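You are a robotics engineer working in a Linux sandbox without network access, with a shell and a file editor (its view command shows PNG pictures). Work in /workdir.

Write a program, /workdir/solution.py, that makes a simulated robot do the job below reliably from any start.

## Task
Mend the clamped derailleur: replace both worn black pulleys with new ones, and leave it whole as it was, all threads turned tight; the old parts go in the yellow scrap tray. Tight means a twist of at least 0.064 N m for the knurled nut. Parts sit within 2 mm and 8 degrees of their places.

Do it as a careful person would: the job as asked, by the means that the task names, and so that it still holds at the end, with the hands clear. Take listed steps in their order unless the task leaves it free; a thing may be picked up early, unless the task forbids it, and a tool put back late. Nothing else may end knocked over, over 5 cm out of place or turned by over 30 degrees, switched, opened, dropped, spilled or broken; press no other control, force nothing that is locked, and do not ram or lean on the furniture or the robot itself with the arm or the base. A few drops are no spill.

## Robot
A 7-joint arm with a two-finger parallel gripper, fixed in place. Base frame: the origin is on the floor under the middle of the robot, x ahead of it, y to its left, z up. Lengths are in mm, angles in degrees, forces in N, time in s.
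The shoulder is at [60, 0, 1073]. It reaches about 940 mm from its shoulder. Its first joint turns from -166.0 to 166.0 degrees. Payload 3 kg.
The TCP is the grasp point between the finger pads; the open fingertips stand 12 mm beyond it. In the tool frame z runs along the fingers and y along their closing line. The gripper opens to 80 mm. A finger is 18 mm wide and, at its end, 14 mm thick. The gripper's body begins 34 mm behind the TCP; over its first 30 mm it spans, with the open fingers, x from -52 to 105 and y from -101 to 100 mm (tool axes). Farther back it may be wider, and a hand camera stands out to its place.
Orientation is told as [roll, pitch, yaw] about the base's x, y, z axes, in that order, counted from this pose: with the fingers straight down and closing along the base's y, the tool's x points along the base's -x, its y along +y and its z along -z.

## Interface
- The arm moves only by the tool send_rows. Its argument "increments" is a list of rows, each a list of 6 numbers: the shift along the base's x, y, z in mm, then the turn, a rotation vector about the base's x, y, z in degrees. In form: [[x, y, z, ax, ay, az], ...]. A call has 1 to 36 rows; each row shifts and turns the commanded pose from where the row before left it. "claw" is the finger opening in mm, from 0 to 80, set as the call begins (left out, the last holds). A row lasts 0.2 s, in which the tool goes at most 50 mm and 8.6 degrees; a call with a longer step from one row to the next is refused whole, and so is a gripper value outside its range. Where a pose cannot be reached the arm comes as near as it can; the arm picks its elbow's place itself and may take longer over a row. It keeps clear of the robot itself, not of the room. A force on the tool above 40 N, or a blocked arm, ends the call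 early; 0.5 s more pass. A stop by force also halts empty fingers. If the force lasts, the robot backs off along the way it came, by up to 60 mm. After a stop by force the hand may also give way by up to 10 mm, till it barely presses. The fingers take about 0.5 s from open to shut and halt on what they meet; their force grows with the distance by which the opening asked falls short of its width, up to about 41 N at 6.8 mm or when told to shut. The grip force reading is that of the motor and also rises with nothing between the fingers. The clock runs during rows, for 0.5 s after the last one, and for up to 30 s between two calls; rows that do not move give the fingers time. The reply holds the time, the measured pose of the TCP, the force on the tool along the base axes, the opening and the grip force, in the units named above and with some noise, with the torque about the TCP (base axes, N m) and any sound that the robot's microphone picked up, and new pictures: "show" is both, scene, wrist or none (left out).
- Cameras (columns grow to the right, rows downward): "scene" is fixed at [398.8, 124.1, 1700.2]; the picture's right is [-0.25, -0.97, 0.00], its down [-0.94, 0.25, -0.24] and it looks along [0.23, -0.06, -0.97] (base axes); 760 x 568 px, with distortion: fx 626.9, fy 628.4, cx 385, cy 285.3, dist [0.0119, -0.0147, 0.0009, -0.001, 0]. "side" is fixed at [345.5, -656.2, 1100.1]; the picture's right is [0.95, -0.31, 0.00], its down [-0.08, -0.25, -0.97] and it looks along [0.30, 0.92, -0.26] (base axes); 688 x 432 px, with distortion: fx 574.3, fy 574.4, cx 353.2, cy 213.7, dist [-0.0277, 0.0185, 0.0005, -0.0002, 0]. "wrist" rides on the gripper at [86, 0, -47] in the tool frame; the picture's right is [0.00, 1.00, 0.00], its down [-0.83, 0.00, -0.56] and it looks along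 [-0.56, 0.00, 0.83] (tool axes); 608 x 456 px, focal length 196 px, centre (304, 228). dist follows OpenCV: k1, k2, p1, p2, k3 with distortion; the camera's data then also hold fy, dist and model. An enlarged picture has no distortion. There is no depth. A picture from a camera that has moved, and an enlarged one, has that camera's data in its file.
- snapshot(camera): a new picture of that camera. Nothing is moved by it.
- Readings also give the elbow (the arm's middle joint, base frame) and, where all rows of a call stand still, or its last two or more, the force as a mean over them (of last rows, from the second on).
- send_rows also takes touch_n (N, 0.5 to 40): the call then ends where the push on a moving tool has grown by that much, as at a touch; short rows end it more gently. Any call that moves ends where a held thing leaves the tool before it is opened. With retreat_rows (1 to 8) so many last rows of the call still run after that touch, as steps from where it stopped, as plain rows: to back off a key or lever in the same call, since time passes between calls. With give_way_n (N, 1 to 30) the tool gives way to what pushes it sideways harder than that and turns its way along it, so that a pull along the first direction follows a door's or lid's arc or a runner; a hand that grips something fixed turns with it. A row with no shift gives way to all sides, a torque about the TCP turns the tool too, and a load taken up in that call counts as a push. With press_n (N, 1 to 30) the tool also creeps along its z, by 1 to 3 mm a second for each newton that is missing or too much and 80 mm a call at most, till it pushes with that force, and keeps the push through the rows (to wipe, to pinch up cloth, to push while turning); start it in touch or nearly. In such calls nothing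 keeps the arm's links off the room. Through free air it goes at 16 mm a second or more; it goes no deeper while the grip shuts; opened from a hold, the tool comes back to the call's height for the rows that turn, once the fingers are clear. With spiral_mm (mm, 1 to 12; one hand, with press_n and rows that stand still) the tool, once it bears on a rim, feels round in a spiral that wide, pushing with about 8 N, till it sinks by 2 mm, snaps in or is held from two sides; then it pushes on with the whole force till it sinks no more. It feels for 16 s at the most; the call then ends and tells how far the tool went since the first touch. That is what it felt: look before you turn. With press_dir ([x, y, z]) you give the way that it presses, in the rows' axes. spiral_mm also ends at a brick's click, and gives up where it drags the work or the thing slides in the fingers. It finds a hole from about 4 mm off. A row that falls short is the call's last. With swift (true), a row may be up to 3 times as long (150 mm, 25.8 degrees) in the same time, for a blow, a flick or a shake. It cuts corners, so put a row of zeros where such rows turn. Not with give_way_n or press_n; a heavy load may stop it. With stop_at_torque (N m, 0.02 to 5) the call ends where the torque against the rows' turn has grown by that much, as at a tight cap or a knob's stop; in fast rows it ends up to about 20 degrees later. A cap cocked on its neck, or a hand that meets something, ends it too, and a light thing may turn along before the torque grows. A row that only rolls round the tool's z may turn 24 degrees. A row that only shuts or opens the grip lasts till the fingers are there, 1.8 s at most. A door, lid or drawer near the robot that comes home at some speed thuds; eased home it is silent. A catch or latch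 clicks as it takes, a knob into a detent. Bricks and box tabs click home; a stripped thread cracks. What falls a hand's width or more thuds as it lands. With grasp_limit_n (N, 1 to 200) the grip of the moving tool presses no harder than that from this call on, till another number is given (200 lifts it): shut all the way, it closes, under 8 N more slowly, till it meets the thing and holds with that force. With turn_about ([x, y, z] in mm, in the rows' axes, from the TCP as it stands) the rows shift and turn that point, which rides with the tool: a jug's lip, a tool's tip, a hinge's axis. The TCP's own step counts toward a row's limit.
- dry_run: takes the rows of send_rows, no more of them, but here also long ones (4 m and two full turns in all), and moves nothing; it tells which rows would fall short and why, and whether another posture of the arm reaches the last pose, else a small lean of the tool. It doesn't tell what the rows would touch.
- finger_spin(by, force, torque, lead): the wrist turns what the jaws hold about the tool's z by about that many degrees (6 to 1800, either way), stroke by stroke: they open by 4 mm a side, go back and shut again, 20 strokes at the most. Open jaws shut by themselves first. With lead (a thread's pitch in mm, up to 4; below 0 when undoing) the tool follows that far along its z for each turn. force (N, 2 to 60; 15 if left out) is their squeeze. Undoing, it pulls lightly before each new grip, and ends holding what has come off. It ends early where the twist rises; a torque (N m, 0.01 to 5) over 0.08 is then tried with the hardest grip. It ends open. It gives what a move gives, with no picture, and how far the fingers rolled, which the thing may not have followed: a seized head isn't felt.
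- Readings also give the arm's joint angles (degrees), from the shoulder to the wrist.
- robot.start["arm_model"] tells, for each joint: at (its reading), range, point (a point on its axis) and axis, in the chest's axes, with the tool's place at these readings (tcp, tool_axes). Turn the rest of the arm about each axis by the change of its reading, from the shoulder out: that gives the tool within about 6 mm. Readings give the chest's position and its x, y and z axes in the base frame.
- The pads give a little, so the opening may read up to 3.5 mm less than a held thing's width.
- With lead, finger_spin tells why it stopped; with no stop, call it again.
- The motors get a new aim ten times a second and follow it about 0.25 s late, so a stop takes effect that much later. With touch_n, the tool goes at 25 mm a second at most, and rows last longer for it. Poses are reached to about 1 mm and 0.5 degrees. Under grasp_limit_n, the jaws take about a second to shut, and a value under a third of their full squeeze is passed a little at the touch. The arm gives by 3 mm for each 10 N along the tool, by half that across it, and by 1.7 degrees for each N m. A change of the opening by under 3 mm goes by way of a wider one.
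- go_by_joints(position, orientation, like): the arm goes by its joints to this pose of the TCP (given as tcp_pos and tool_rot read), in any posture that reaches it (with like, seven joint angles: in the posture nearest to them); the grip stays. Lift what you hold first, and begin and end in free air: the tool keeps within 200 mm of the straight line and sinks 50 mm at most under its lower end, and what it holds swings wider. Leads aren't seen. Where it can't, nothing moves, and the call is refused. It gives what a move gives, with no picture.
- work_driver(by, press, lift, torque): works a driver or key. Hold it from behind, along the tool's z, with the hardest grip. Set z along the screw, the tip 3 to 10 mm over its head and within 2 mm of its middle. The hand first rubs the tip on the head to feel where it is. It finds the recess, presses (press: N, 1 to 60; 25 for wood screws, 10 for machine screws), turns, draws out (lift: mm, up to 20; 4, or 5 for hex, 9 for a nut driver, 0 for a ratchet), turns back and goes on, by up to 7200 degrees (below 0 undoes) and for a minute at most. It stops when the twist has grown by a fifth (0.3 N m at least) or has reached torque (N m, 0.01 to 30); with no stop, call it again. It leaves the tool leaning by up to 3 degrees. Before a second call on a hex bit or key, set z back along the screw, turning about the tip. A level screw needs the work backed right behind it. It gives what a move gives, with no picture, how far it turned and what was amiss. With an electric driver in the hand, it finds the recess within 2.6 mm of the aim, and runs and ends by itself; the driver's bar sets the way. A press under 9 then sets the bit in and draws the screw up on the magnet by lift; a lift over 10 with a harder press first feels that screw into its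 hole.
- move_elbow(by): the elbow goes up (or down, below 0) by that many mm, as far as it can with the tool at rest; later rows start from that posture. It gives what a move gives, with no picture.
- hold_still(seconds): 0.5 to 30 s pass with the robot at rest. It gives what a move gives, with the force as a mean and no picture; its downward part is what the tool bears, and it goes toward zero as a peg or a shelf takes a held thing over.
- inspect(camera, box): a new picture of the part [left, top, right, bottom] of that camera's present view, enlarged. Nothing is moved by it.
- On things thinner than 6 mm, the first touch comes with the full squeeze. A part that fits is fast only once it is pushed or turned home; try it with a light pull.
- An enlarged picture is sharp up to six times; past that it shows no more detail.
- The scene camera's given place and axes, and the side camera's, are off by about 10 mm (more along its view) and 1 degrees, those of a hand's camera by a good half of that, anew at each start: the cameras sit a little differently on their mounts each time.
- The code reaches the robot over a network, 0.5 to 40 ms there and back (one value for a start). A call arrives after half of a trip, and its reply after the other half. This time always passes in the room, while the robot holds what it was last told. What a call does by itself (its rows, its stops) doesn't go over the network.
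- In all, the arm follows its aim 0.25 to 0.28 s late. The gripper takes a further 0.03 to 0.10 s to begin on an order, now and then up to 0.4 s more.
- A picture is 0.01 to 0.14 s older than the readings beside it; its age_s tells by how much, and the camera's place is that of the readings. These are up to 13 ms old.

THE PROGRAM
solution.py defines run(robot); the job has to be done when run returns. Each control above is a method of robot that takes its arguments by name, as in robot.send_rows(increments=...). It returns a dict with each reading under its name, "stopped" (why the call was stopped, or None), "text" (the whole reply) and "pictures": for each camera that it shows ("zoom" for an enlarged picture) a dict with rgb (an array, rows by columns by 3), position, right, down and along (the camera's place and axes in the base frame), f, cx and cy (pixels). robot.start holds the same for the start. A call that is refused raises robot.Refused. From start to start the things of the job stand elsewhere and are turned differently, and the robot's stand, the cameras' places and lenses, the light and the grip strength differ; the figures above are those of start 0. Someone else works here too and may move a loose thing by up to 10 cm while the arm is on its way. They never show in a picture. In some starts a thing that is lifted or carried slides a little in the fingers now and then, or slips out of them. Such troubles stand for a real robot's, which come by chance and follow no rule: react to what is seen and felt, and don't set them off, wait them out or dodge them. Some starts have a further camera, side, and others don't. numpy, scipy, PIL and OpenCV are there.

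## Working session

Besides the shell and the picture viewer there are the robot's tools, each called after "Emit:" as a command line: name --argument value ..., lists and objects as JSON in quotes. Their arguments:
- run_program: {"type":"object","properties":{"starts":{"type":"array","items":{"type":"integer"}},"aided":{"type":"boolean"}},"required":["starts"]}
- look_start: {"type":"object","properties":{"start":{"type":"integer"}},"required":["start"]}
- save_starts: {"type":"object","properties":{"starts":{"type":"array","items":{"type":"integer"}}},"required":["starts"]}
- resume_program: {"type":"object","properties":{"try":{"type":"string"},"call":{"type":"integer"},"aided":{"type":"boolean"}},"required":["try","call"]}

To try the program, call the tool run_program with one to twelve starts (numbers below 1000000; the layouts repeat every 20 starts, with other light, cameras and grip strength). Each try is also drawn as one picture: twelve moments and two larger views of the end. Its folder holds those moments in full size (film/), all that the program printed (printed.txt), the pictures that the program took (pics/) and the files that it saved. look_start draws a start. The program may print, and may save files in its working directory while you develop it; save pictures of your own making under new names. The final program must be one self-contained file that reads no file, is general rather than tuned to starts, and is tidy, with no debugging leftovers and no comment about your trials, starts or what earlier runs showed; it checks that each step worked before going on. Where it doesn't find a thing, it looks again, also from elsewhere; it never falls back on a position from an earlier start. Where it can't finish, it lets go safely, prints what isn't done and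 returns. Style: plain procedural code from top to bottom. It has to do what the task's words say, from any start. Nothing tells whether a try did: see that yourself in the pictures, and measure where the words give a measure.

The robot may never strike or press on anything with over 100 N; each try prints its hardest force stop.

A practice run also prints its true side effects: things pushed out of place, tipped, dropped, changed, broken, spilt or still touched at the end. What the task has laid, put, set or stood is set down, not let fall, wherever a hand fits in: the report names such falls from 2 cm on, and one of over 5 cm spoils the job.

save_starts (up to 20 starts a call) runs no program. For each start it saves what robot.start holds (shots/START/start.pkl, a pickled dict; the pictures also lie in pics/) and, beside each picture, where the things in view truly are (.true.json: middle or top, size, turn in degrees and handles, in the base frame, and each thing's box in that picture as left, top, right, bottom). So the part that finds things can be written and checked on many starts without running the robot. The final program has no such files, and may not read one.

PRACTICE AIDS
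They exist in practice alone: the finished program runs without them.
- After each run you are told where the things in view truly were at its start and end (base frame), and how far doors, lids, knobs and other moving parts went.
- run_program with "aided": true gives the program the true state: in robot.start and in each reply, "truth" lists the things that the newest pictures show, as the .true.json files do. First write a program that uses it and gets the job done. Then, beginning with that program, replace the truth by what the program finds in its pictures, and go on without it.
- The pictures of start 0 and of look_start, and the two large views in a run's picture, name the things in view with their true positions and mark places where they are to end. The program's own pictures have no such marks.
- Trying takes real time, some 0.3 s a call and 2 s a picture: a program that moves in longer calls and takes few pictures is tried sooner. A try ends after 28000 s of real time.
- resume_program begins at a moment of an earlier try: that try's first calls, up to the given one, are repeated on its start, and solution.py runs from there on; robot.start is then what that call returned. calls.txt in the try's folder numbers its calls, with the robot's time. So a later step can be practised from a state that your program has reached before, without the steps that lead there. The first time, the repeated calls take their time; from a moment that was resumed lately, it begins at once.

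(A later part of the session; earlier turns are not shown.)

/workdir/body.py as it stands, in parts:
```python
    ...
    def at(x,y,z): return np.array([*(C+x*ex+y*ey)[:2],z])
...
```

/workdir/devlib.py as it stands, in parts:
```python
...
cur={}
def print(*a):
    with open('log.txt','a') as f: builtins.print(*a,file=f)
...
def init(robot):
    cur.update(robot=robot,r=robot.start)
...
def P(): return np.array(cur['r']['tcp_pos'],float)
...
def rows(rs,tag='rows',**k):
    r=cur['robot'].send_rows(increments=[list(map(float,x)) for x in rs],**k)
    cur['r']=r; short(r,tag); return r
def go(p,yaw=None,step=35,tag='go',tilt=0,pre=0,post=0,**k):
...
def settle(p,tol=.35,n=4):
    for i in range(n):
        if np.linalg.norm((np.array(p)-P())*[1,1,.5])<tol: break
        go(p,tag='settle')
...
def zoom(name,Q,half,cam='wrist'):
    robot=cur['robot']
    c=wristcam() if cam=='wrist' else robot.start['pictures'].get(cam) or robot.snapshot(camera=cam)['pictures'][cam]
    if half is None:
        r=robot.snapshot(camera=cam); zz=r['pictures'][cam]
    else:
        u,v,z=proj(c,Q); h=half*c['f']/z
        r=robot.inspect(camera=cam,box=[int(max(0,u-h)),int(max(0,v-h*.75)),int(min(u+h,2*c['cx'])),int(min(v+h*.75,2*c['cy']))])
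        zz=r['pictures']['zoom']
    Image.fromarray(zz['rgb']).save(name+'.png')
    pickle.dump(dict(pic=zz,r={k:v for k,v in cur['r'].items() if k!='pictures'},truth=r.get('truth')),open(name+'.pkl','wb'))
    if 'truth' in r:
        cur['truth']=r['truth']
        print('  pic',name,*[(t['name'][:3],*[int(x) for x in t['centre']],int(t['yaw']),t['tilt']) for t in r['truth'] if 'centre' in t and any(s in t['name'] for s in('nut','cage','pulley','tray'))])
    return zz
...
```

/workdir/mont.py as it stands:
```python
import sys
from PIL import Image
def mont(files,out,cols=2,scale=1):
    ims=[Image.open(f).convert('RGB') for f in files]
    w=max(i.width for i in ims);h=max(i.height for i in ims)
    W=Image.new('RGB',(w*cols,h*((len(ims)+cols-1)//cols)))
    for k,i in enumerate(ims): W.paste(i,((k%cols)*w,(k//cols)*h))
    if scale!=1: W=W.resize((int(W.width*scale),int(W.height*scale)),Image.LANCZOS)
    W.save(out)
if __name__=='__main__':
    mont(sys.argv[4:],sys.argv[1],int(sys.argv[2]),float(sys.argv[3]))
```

View /tmp/m.png

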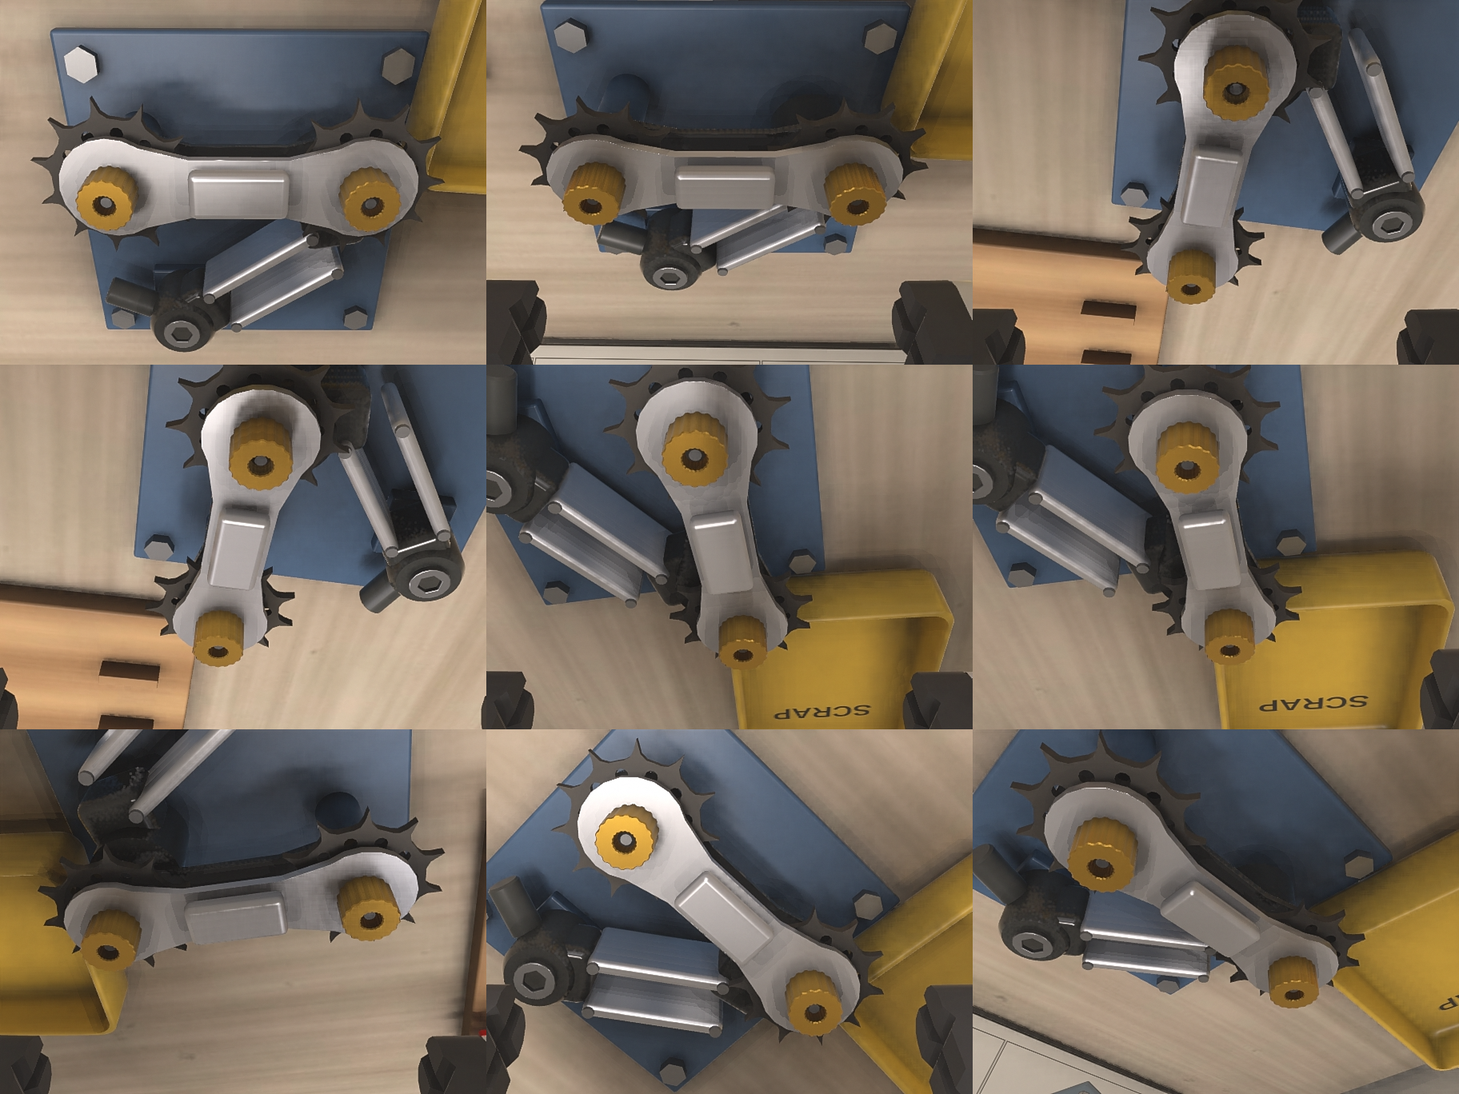

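View /tmp/m2.png

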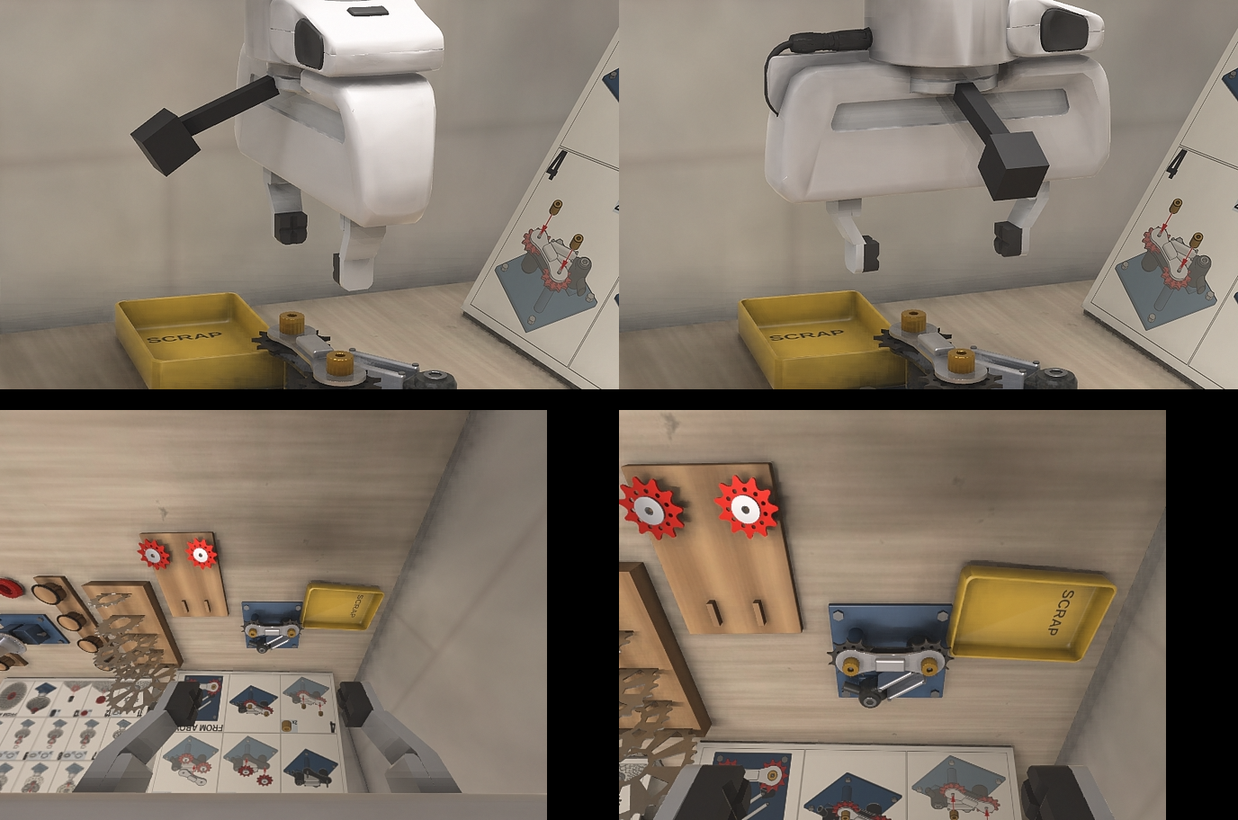

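```bash
cd /workdir; cat > vis.py <<'E'
import numpy as np, cv2, pickle
from scipy.spatial.transform import Rotation as Ro
from scipy.optimize import least_squares
from scipy import ndimage as ndi
def load(f): return pickle.load(open(f,'rb'))
def cam_pose(pic,mount):
    axes=np.column_stack([pic['right'],pic['down'],pic['along']])
    u,_,vt=np.linalg.svd(axes); axes=u@vt
    return pic['position']+axes@mount[:3], axes@Ro.from_rotvec(np.radians(mount[3:6])).as_matrix()
def project(pic,pts,mount):
    pos,axes=cam_pose(pic,mount)
    q=(np.asarray(pts,float)-pos)@axes
    z=np.maximum(q[...,2],1e-3)
    x,y=q[...,0]/z,q[...,1]/z
    if pic.get('dist') is not None:
        k1,k2,p1,p2,k3=pic['dist']; r2=np.minimum(x*x+y*y,1.5); s=1+k1*r2+k2*r2**2+k3*r2**3
        x,y=x*s+2*p1*x*y+p2*(r2+2*x*x),y*s+p1*(r2+2*y*y)+2*p2*x*y
    return np.stack([pic['cx']+pic['f']*x-.5,pic['cy']+pic.get('fy',pic['f'])*y-.5],-1)
def plan(pic,c,half,res,mount):
    g=np.arange(-half,half+res/2,res)
    X,Y=np.meshgrid(c[0]+g,c[1]+g)
    uv=project(pic,np.stack([X,Y,np.full_like(X,c[2])],-1),mount).astype(np.float32)
    return cv2.remap(pic['rgb'],uv[...,0],uv[...,1],cv2.INTER_LINEAR)
E
cat > t1.py <<'E'
from vis import *
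from PIL import Image
out=[]
for d,C in [('006_start0',(668,95)),('006_start13',(618,295))]:
  for s in (36,-36):
    row=[]
    for k in range(9):
        p=load(f'runs/{d}/cal{k}.pkl')['pic']
        row.append(plan(p,(C[0],C[1]+s,803),16,.2,np.zeros(6)))
    out.append(np.hstack(row))
Image.fromarray(np.vstack(out)).save('/tmp/m.png')
E
python3 t1.py
```

```text
(no output)
```

View /tmp/m.png

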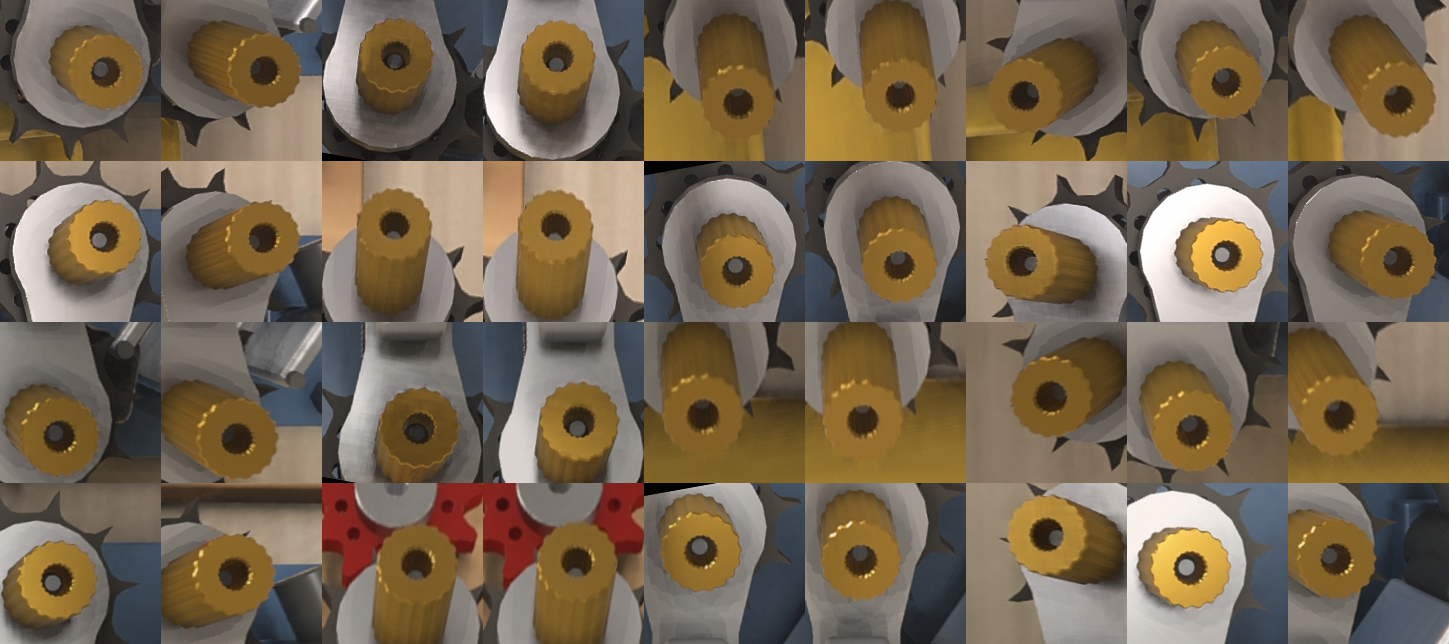

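```bash
cd /workdir; cat >> vis.py <<'E'
def edge_field(img,blur=1.2,soft=0.03):
    g=np.log(img.astype(np.float32)+20)
    g=cv2.GaussianBlur(g,(0,0),blur)
    gx=cv2.Sobel(g,cv2.CV_32F,1,0,scale=1/8); gy=cv2.Sobel(g,cv2.CV_32F,0,1,scale=1/8)
    xx,yy,xy=(gx*gx).sum(-1),(gy*gy).sum(-1),(gx*gy).sum(-1)
    t=xx+yy
    w=1/(np.sqrt(t)*(np.sqrt(t)+soft)+1e-9)
    return (xx-yy)*w,2*xy*w
def circle(r,c=0,n=None):
    n=n or int(max(24,r*20))
    e=np.exp(2j*np.pi*np.arange(n)/n)
    return c+r*e,e
def stamp(pts,nrm,wt,res,k):
    a=np.zeros((2*k+1,2*k+1),complex)
    x,y=pts.real/res+k,pts.imag/res+k
    x0,y0=np.floor(x).astype(int),np.floor(y).astype(int); fx,fy=x-x0,y-y0
    for dx,dy,w in((0,0,(1-fx)*(1-fy)),(1,0,fx*(1-fy)),(0,1,(1-fx)*fy),(1,1,fx*fy)):
        np.add.at(a,(y0+dy,x0+dx),w*wt*nrm**2)
    return a.real.astype(np.float32),a.imag.astype(np.float32)
def peak(s):
    j,i=np.unravel_index(np.argmax(s),s.shape)
    def sub(a,b,c): return .5*(a-c)/(a-2*b+c) if a-2*b+c<0 else 0
    dx=sub(*s[j,i-1:i+2]) if 0<i<s.shape[1]-1 else 0
    dy=sub(*s[j-1:j+2,i]) if 0<j<s.shape[0]-1 else 0
    return i+dx,j+dy,s[j,i]
def match(pic,c,pts,nrm,wt,search,res,mount):
    k=int(np.abs(pts).max()/res)+2; m=int(search/res)
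    img=plan(pic,c,(k+m)*res,res,mount)
    a,b=edge_field(img)
    ta,tb=stamp(pts,nrm,wt/wt.sum(),res,k)
    s=cv2.matchTemplate(a,ta,cv2.TM_CCORR)+cv2.matchTemplate(b,tb,cv2.TM_CCORR)
    x,y,v=peak(s)
    return np.array([c[0]+(x-m)*res,c[1]+(y-m)*res,c[2]]),v
E
cat > t1.py <<'E'
from vis import *
import time
def nutmodel(r1,r2):
    p1,n1=circle(r1,n=100);p2,n2=circle(r2,n=100)
    return np.r_[p1,p2],np.r_[n1,n2],np.ones(200)
for d,C in [('006_start0',(668,95)),('006_start13',(618,295))]:
  pics=[load(f'runs/{d}/cal{k}.pkl')['pic'] for k in range(9)]
  mount=np.zeros(6); X=np.array([(C[0],C[1]+s,803.) for s in (36,-36)])
  for it in range(2):
    obs=[]
    for k,p in enumerate(pics):
        for j in range(2):
            q,v=match(p,X[j],*nutmodel(2.8,7.25),14 if it==0 else 2,.2,mount)
            obs.append((k,j,project(p,q,mount),v))
    def res(x):
        o=[]
        for k,j,uv,v in obs:
            Q=x[6+3*j:9+3*j]; p=pics[k]
            o+=list((project(p,Q,x[:6])-uv)*np.linalg.norm(Q-p['position'])/p['f'])
        return np.r_[o,x[:3]/5*.1,x[3:6]/.6*.1]
    r=least_squares(res,np.r_[mount,X.ravel()],loss='soft_l1',f_scale=.15)
    mount=r.x[:6];X=r.x[6:].reshape(2,3)
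    print(mount.round(2),X.round(2).tolist(),np.linalg.norm(X[0]-X[1]).round(2),'rms',r.fun[:-6].std().round(3),np.abs(r.fun[:-6]).max().round(2),'score',np.round([o[3] for o in obs],2))
  print('sd',np.sqrt(np.diag(np.linalg.inv(r.jac.T@r.jac))).round(2)*.1)
  pickle.dump(mount,open(f'runs/{d}/mount.pkl','wb'))
  for r1 in(2.5,2.6,2.7,2.8,2.9,3.0,7.0,7.1,7.2,7.3,7.4,7.5):
    p1,n1=circle(r1,n=100)
    print(r1,np.mean([match(p,X[j],p1,n1,np.ones(100),.4,.2,mount)[1] for p in pics for j in range(2)]).round(3),end='; ')
  print()
E
time python3 t1.py
```

```text
[ 1.86 -5.37 -3.96 -0.48  0.1  -0.08] [[667.88, 131.66, 802.7], [667.72, 59.89, 802.75]] 71.77 rms 0.116 0.32 score [0.72 0.76 0.73 0.71 0.75 0.69 0.75 0.67 0.63 0.74 0.63 0.73 0.68 0.73
 0.72 0.81 0.67 0.68]
[ 1.78 -5.34 -4.06 -0.48  0.12 -0.11] [[667.84, 131.69, 802.74], [667.74, 59.87, 802.82]] 71.82 rms 0.117 0.34 score [0.7  0.75 0.7  0.7  0.72 0.67 0.74 0.64 0.6  0.73 0.6  0.71 0.66 0.71
 0.69 0.78 0.67 0.69]
sd [0.227 0.308 0.309 0.077 0.09  0.074 0.073 0.095 0.361 0.065 0.1   0.344]
2.5 0.681; 2.6 0.75; 2.7 0.797; 2.8 0.828; 2.9 0.835; 3.0 0.83; 7.0 0.519; 7.1 0.541; 7.2 0.561; 7.3 0.58; 7.4 0.595; 7.5 0.599; 
[-3.43  2.81  8.34  0.22 -0.16 -0.49] [[617.61, 331.65, 803.1], [617.59, 259.8, 803.25]] 71.85 rms 0.12 0.47 score [0.63 0.69 0.62 0.61 0.62 0.55 0.64 0.57 0.54 0.6  0.5  0.6  0.61 0.6
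 0.57 0.66 0.55 0.61]
[-3.4   2.79  8.48  0.26 -0.19 -0.45] [[617.53, 331.57, 802.77], [617.56, 259.7, 802.84]] 71.86 rms 0.118 0.3 score [0.71 0.76 0.71 0.68 0.75 0.61 0.75 0.61 0.58 0.73 0.52 0.7  0.71 0.73
 0.69 0.78 0.61 0.69]
sd [0.237 0.213 0.227 0.062 0.104 0.071 0.063 0.076 0.272 0.071 0.072 0.275]
2.5 0.716; 2.6 0.775; 2.7 0.813; 2.8 0.835; 2.9 0.837; 3.0 0.826; 7.0 0.508; 7.1 0.524; 7.2 0.542; 7.3 0.556; 7.4 0.571; 7.5 0.576; 
real	0m4.942s
user	0m4.810s
sys	0m0.300s
```

```bash
cd /workdir; cat > t2.py <<'E'
from vis import *
from PIL import Image
def grid(img,half,res,step=5):
    img=img.copy(); n=img.shape[0]; c=n//2
    for k in range(-int(half/step),int(half/step)+1):
        i=int(round(c+k*step/res))
        if 0<=i<n:
            col=(0,255,0) if k else (255,0,255)
            img[i,::4]=col; img[::4,i]=col
    return img
d='006_start0'; m=load(f'runs/{d}/mount.pkl')
L=lambda n: load(f'runs/{d}/{n}.pkl')['pic']
a=grid(plan(L('plate_parked'),(438,101,742),60,.15,m),60,.15)[:,250:550]
b=grid(plan(L('cal0'),(667.8,95.7,793),60,.15,m),60,.15)[:,250:550]
b2=grid(plan(L('cal0'),(667.8,95.7,799),60,.15,m),60,.15)[:,250:550]
c=grid(plan(L('red0'),(536.5,-18,763.5),30,.15,m),30,.15)[:400]
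e=grid(plan(L('black1'),(667.8,59.7,788.5),30,.15,m),30,.15)
Image.fromarray(np.hstack([a,b,b2,np.vstack([c,e])])).save('/tmp/m.png')
E
python3 t2.py; cd runs/006_start0;  python3 ../../mont.py /tmp/m2.png 3 0.7 plate_held.png plate_over.png red0_held.png red0_over.png black0_held.png black1_above.png nutA_above.png nut_over.png ../006_start13/nut_over.png
```

```text
(no output)
```

View /tmp/m.png

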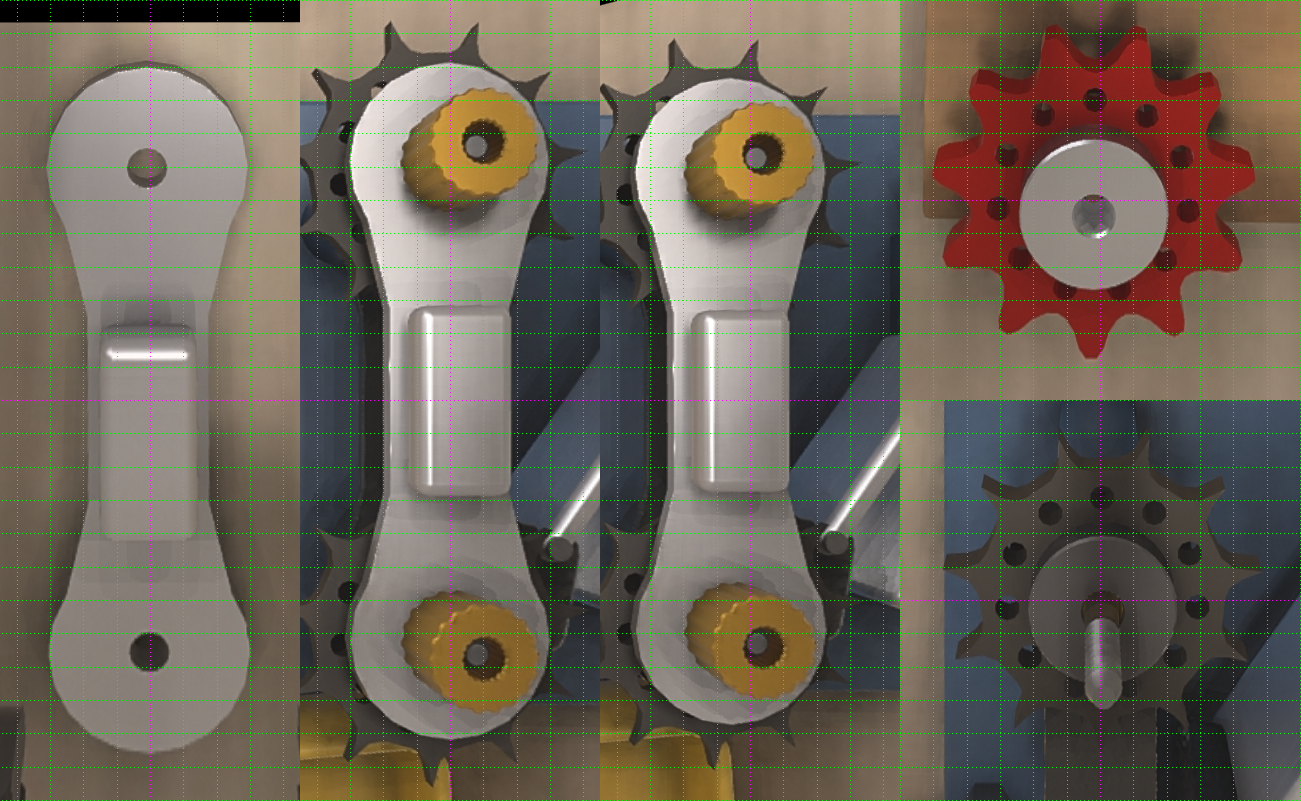

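View /tmp/m2.png

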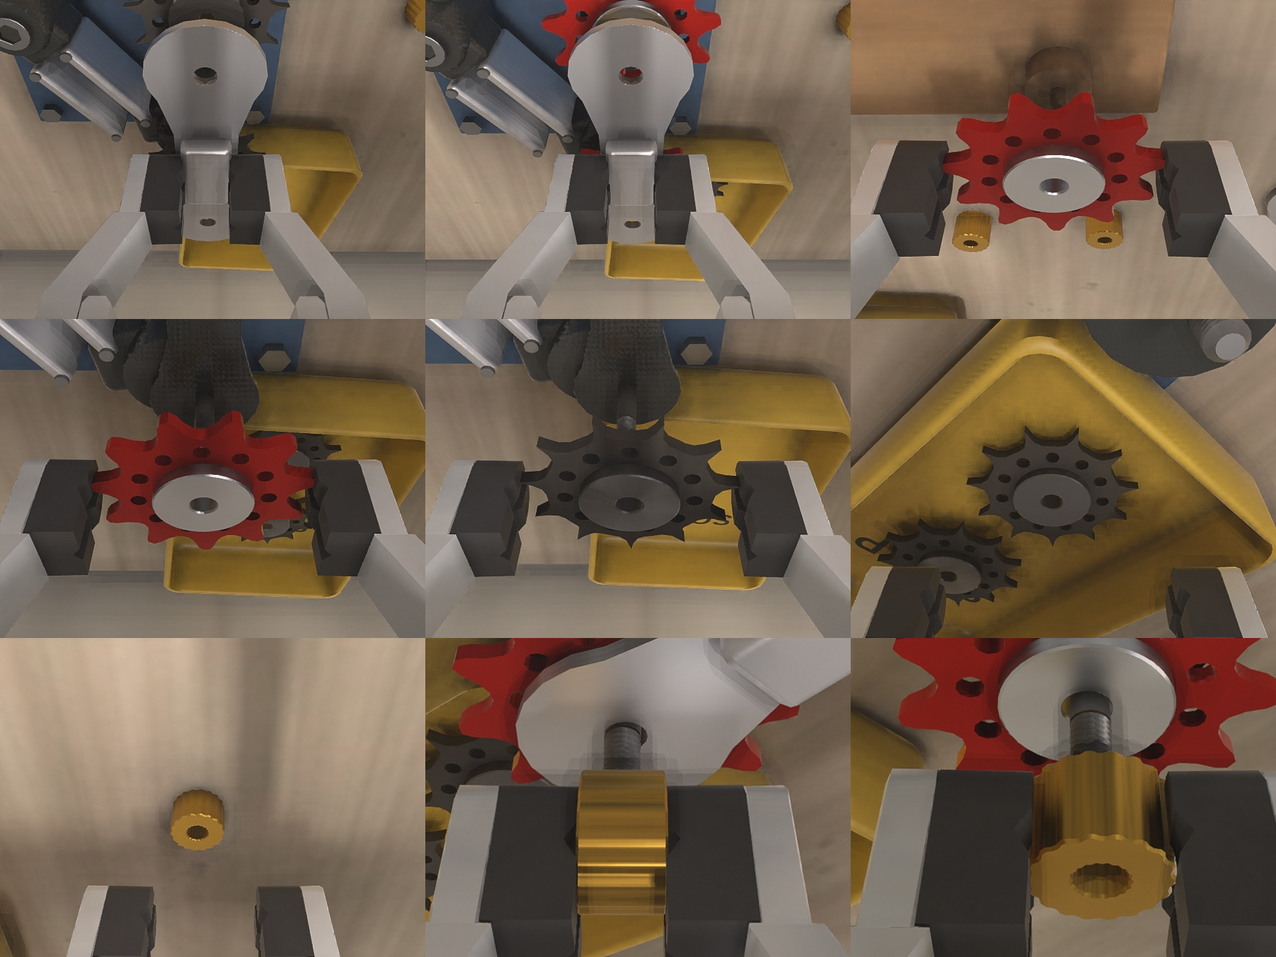

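```bash
cd /workdir; cat > t2.py <<'E'
from vis import *
from PIL import Image
def grid(img,half,res,step=5):
    img=img.copy(); n=img.shape[0]; c=n//2
    for k in range(-int(half/step),int(half/step)+1):
        i=int(round(c+k*step/res))
        if 0<=i<n:
            col=(0,255,0) if k else (255,0,255)
            img[i,::4]=col; img[::4,i]=col
    return img
d='006_start13'; m=load(f'runs/{d}/mount.pkl')
L=lambda n: load(f'runs/{d}/{n}.pkl')['pic']
a=grid(plan(L('high'),(617.6,295.6,740),350,1,m),350,1,50)
sc=load('shots/13/start.pkl')['pictures']['scene']
b=grid(plan(sc,(617.6,295.6,740),350,1,np.zeros(6)),350,1,50)
Image.fromarray(np.hstack([a,b])).save('/tmp/m.png')
E
python3 t2.py; cd runs/006_start13; grep -A12 'pic black0_held' log.txt | cut -c1-140 | head -7; ls film
```

```text
  pic black0_held ('cag', 388, 301, 744, -90, 0) ('new', 620, 190, 762, -89, 0) ('new', 621, 114, 762, -89, 0) ('knu', 469, 320, 745, -123, 
go 278.9 618.0 331.5 850.3 r 0.0 0.0 90.0 F 0.1 -1.2 -1.1 M -0.01 0.01 0.0 w 47.8 g 42.8 j7 -48.0
go 280.7 685.0 450.2 849.1 r -0.3 0.3 45.2 F -0.2 0.5 -1.3 M -0.01 0.01 0.02 w 47.8 g 43.1 j7 -4.4
go 281.9 684.8 449.3 766.0 r 0.1 0.1 44.9 F 0.5 0.1 0.2 M 0.02 0.01 0.02 w 47.8 g 42.9 j7 -4.3
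touch 283.9 685.5 450.4 757.6 r -0.2 -0.2 44.9 F -0.3 0.0 -0.6 M -0.04 0.01 -0.01 w 47.8 g 43.2 j7 -4.2 stopped in row 7: the force on the t
open 285.1 685.5 450.4 757.5 r -0.2 -0.2 44.9 F 0.03 -0.06 0.15 M 0.0 -0.01 -0.04 w 53.9 g 0.1 j7 -4.2
  pic black0_down ('cag', 388, 301, 744, -90, 0) ('new', 620, 190, 762, -89, 0) ('new', 621, 114, 762, -89, 0) ('knu', 469, 320, 745, -123, 
00_0s.png
01_26s.png
02_51s.png
03_69s.png
04_92s.png
05_115s.png
06_144s.png
07_181s.png
08_227s.png
09_267s.png
10_334s.png
11_426s.png
```

View /tmp/m.png

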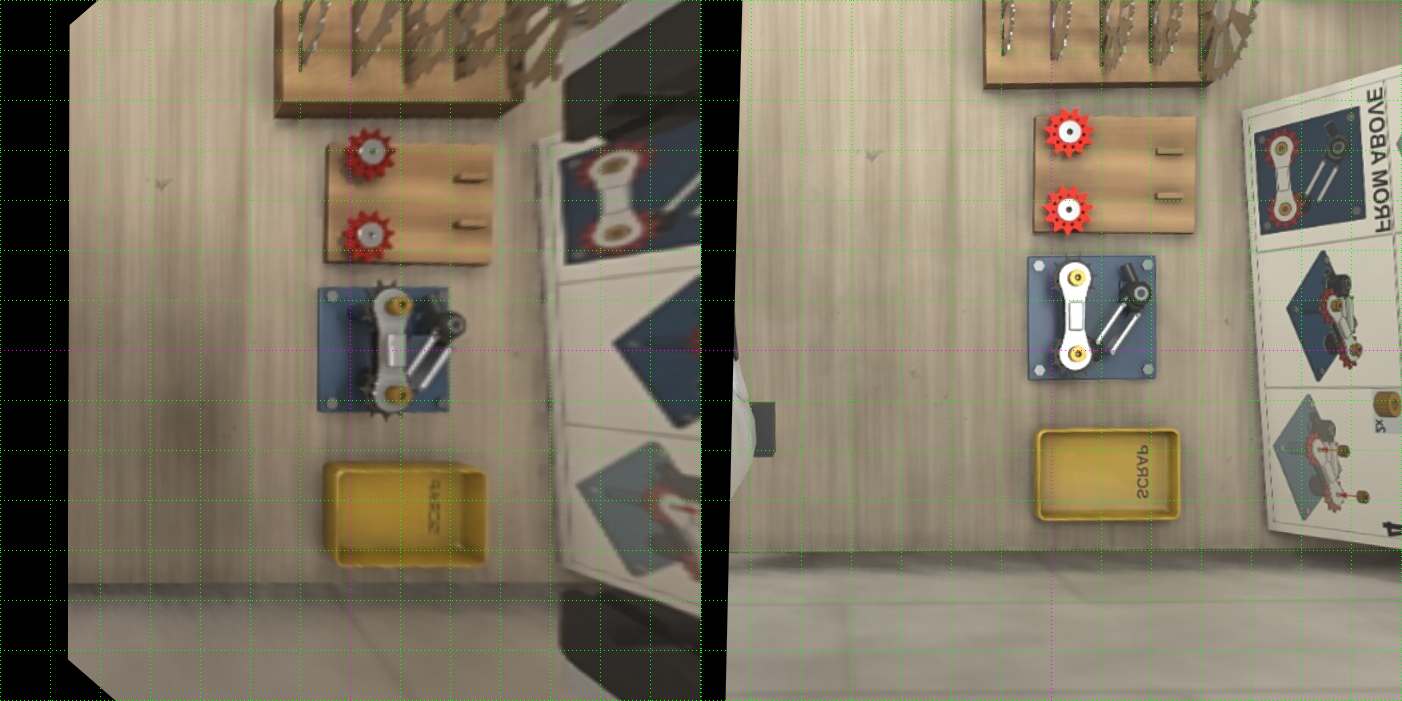

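```bash
cd /workdir; cat > body.py <<'E'
def things(name,tr): return [np.array(t.get('centre') or t['top']) for t in tr if t['name']==name]
def run(robot):
    init(robot)
    tr=robot.start['truth']
    pl=[t for t in tr if t['name']=='cage plate'][0]; C=np.array(pl['centre']); h=pl['yaw']+90
    ex=np.array([np.cos(np.radians(h)),np.sin(np.radians(h)),0]); ey=np.array([-ex[1],ex[0],0])
    C=np.mean(things('knurled nut',tr),0); A=C+36*ey; B=C-36*ey
    def at(x,y,z): return np.array([*(C+x*ex+y*ey)[:2],z])
    go(at(-120,0,990),h); zoom('high0',None,None); zoom('high0z',at(-60,0,760),330)
    go(at(30,0,990),h); zoom('high1',None,None); zoom('high1z',at(0,0,760),300)
    for k,(x,y,z,yaw,tilt) in enumerate([(30,0,880,0,0),(0,0,840,0,0),(0,10,850,-80,0),(0,0,860,45,-15),(0,0,850,45,22),(0,-10,850,90,0),(0,0,850,170,0)]):
        go(at(x,y,z),h+yaw,tilt=tilt); zoom(f'cal{k}',C,65)
    T=things('yellow scrap tray',tr)[0]
    go([*(T+40*ex)[:2],890],h); zoom('tray0',T,120)
    go([*(T-30*ex)[:2],860],h); zoom('tray1',T,120)
    go(at(-60,-100,900),h); zoom('board',None,None)
    Q=sorted(things('new red pulley',cur['truth']),key=lambda p:-p@ey)[0]
    go([*(Q+50*ey)[:2],860],h+90,claw=62); zoom('red0',Q,50)
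    go([*Q[:2],850]);go([*Q[:2],810]); zoom('red1',Q,45)
    go([*Q[:2],767],step=10,touch_n=6); settle([*Q[:2],766]); rows([Z],'shut',claw=0); zoom('grip',P(),40)
    go([*Q[:2],830],step=15); 
    for i in range(10):
        if i==0: go(at(-220,0,830))
        r=go(at(-220,50*(-1)**i,790+20*(i%2)),step=15)
        zoom(f'carry{i}',P()-[0,0,4],40)
        if r['grip_width']<5: break
E
sed -i "s/for s in('nut','cage','pulley','tray')/for s in('new red',)/" devlib.py; cat devlib.py body.py > solution.py
```

```text
(no output)
```

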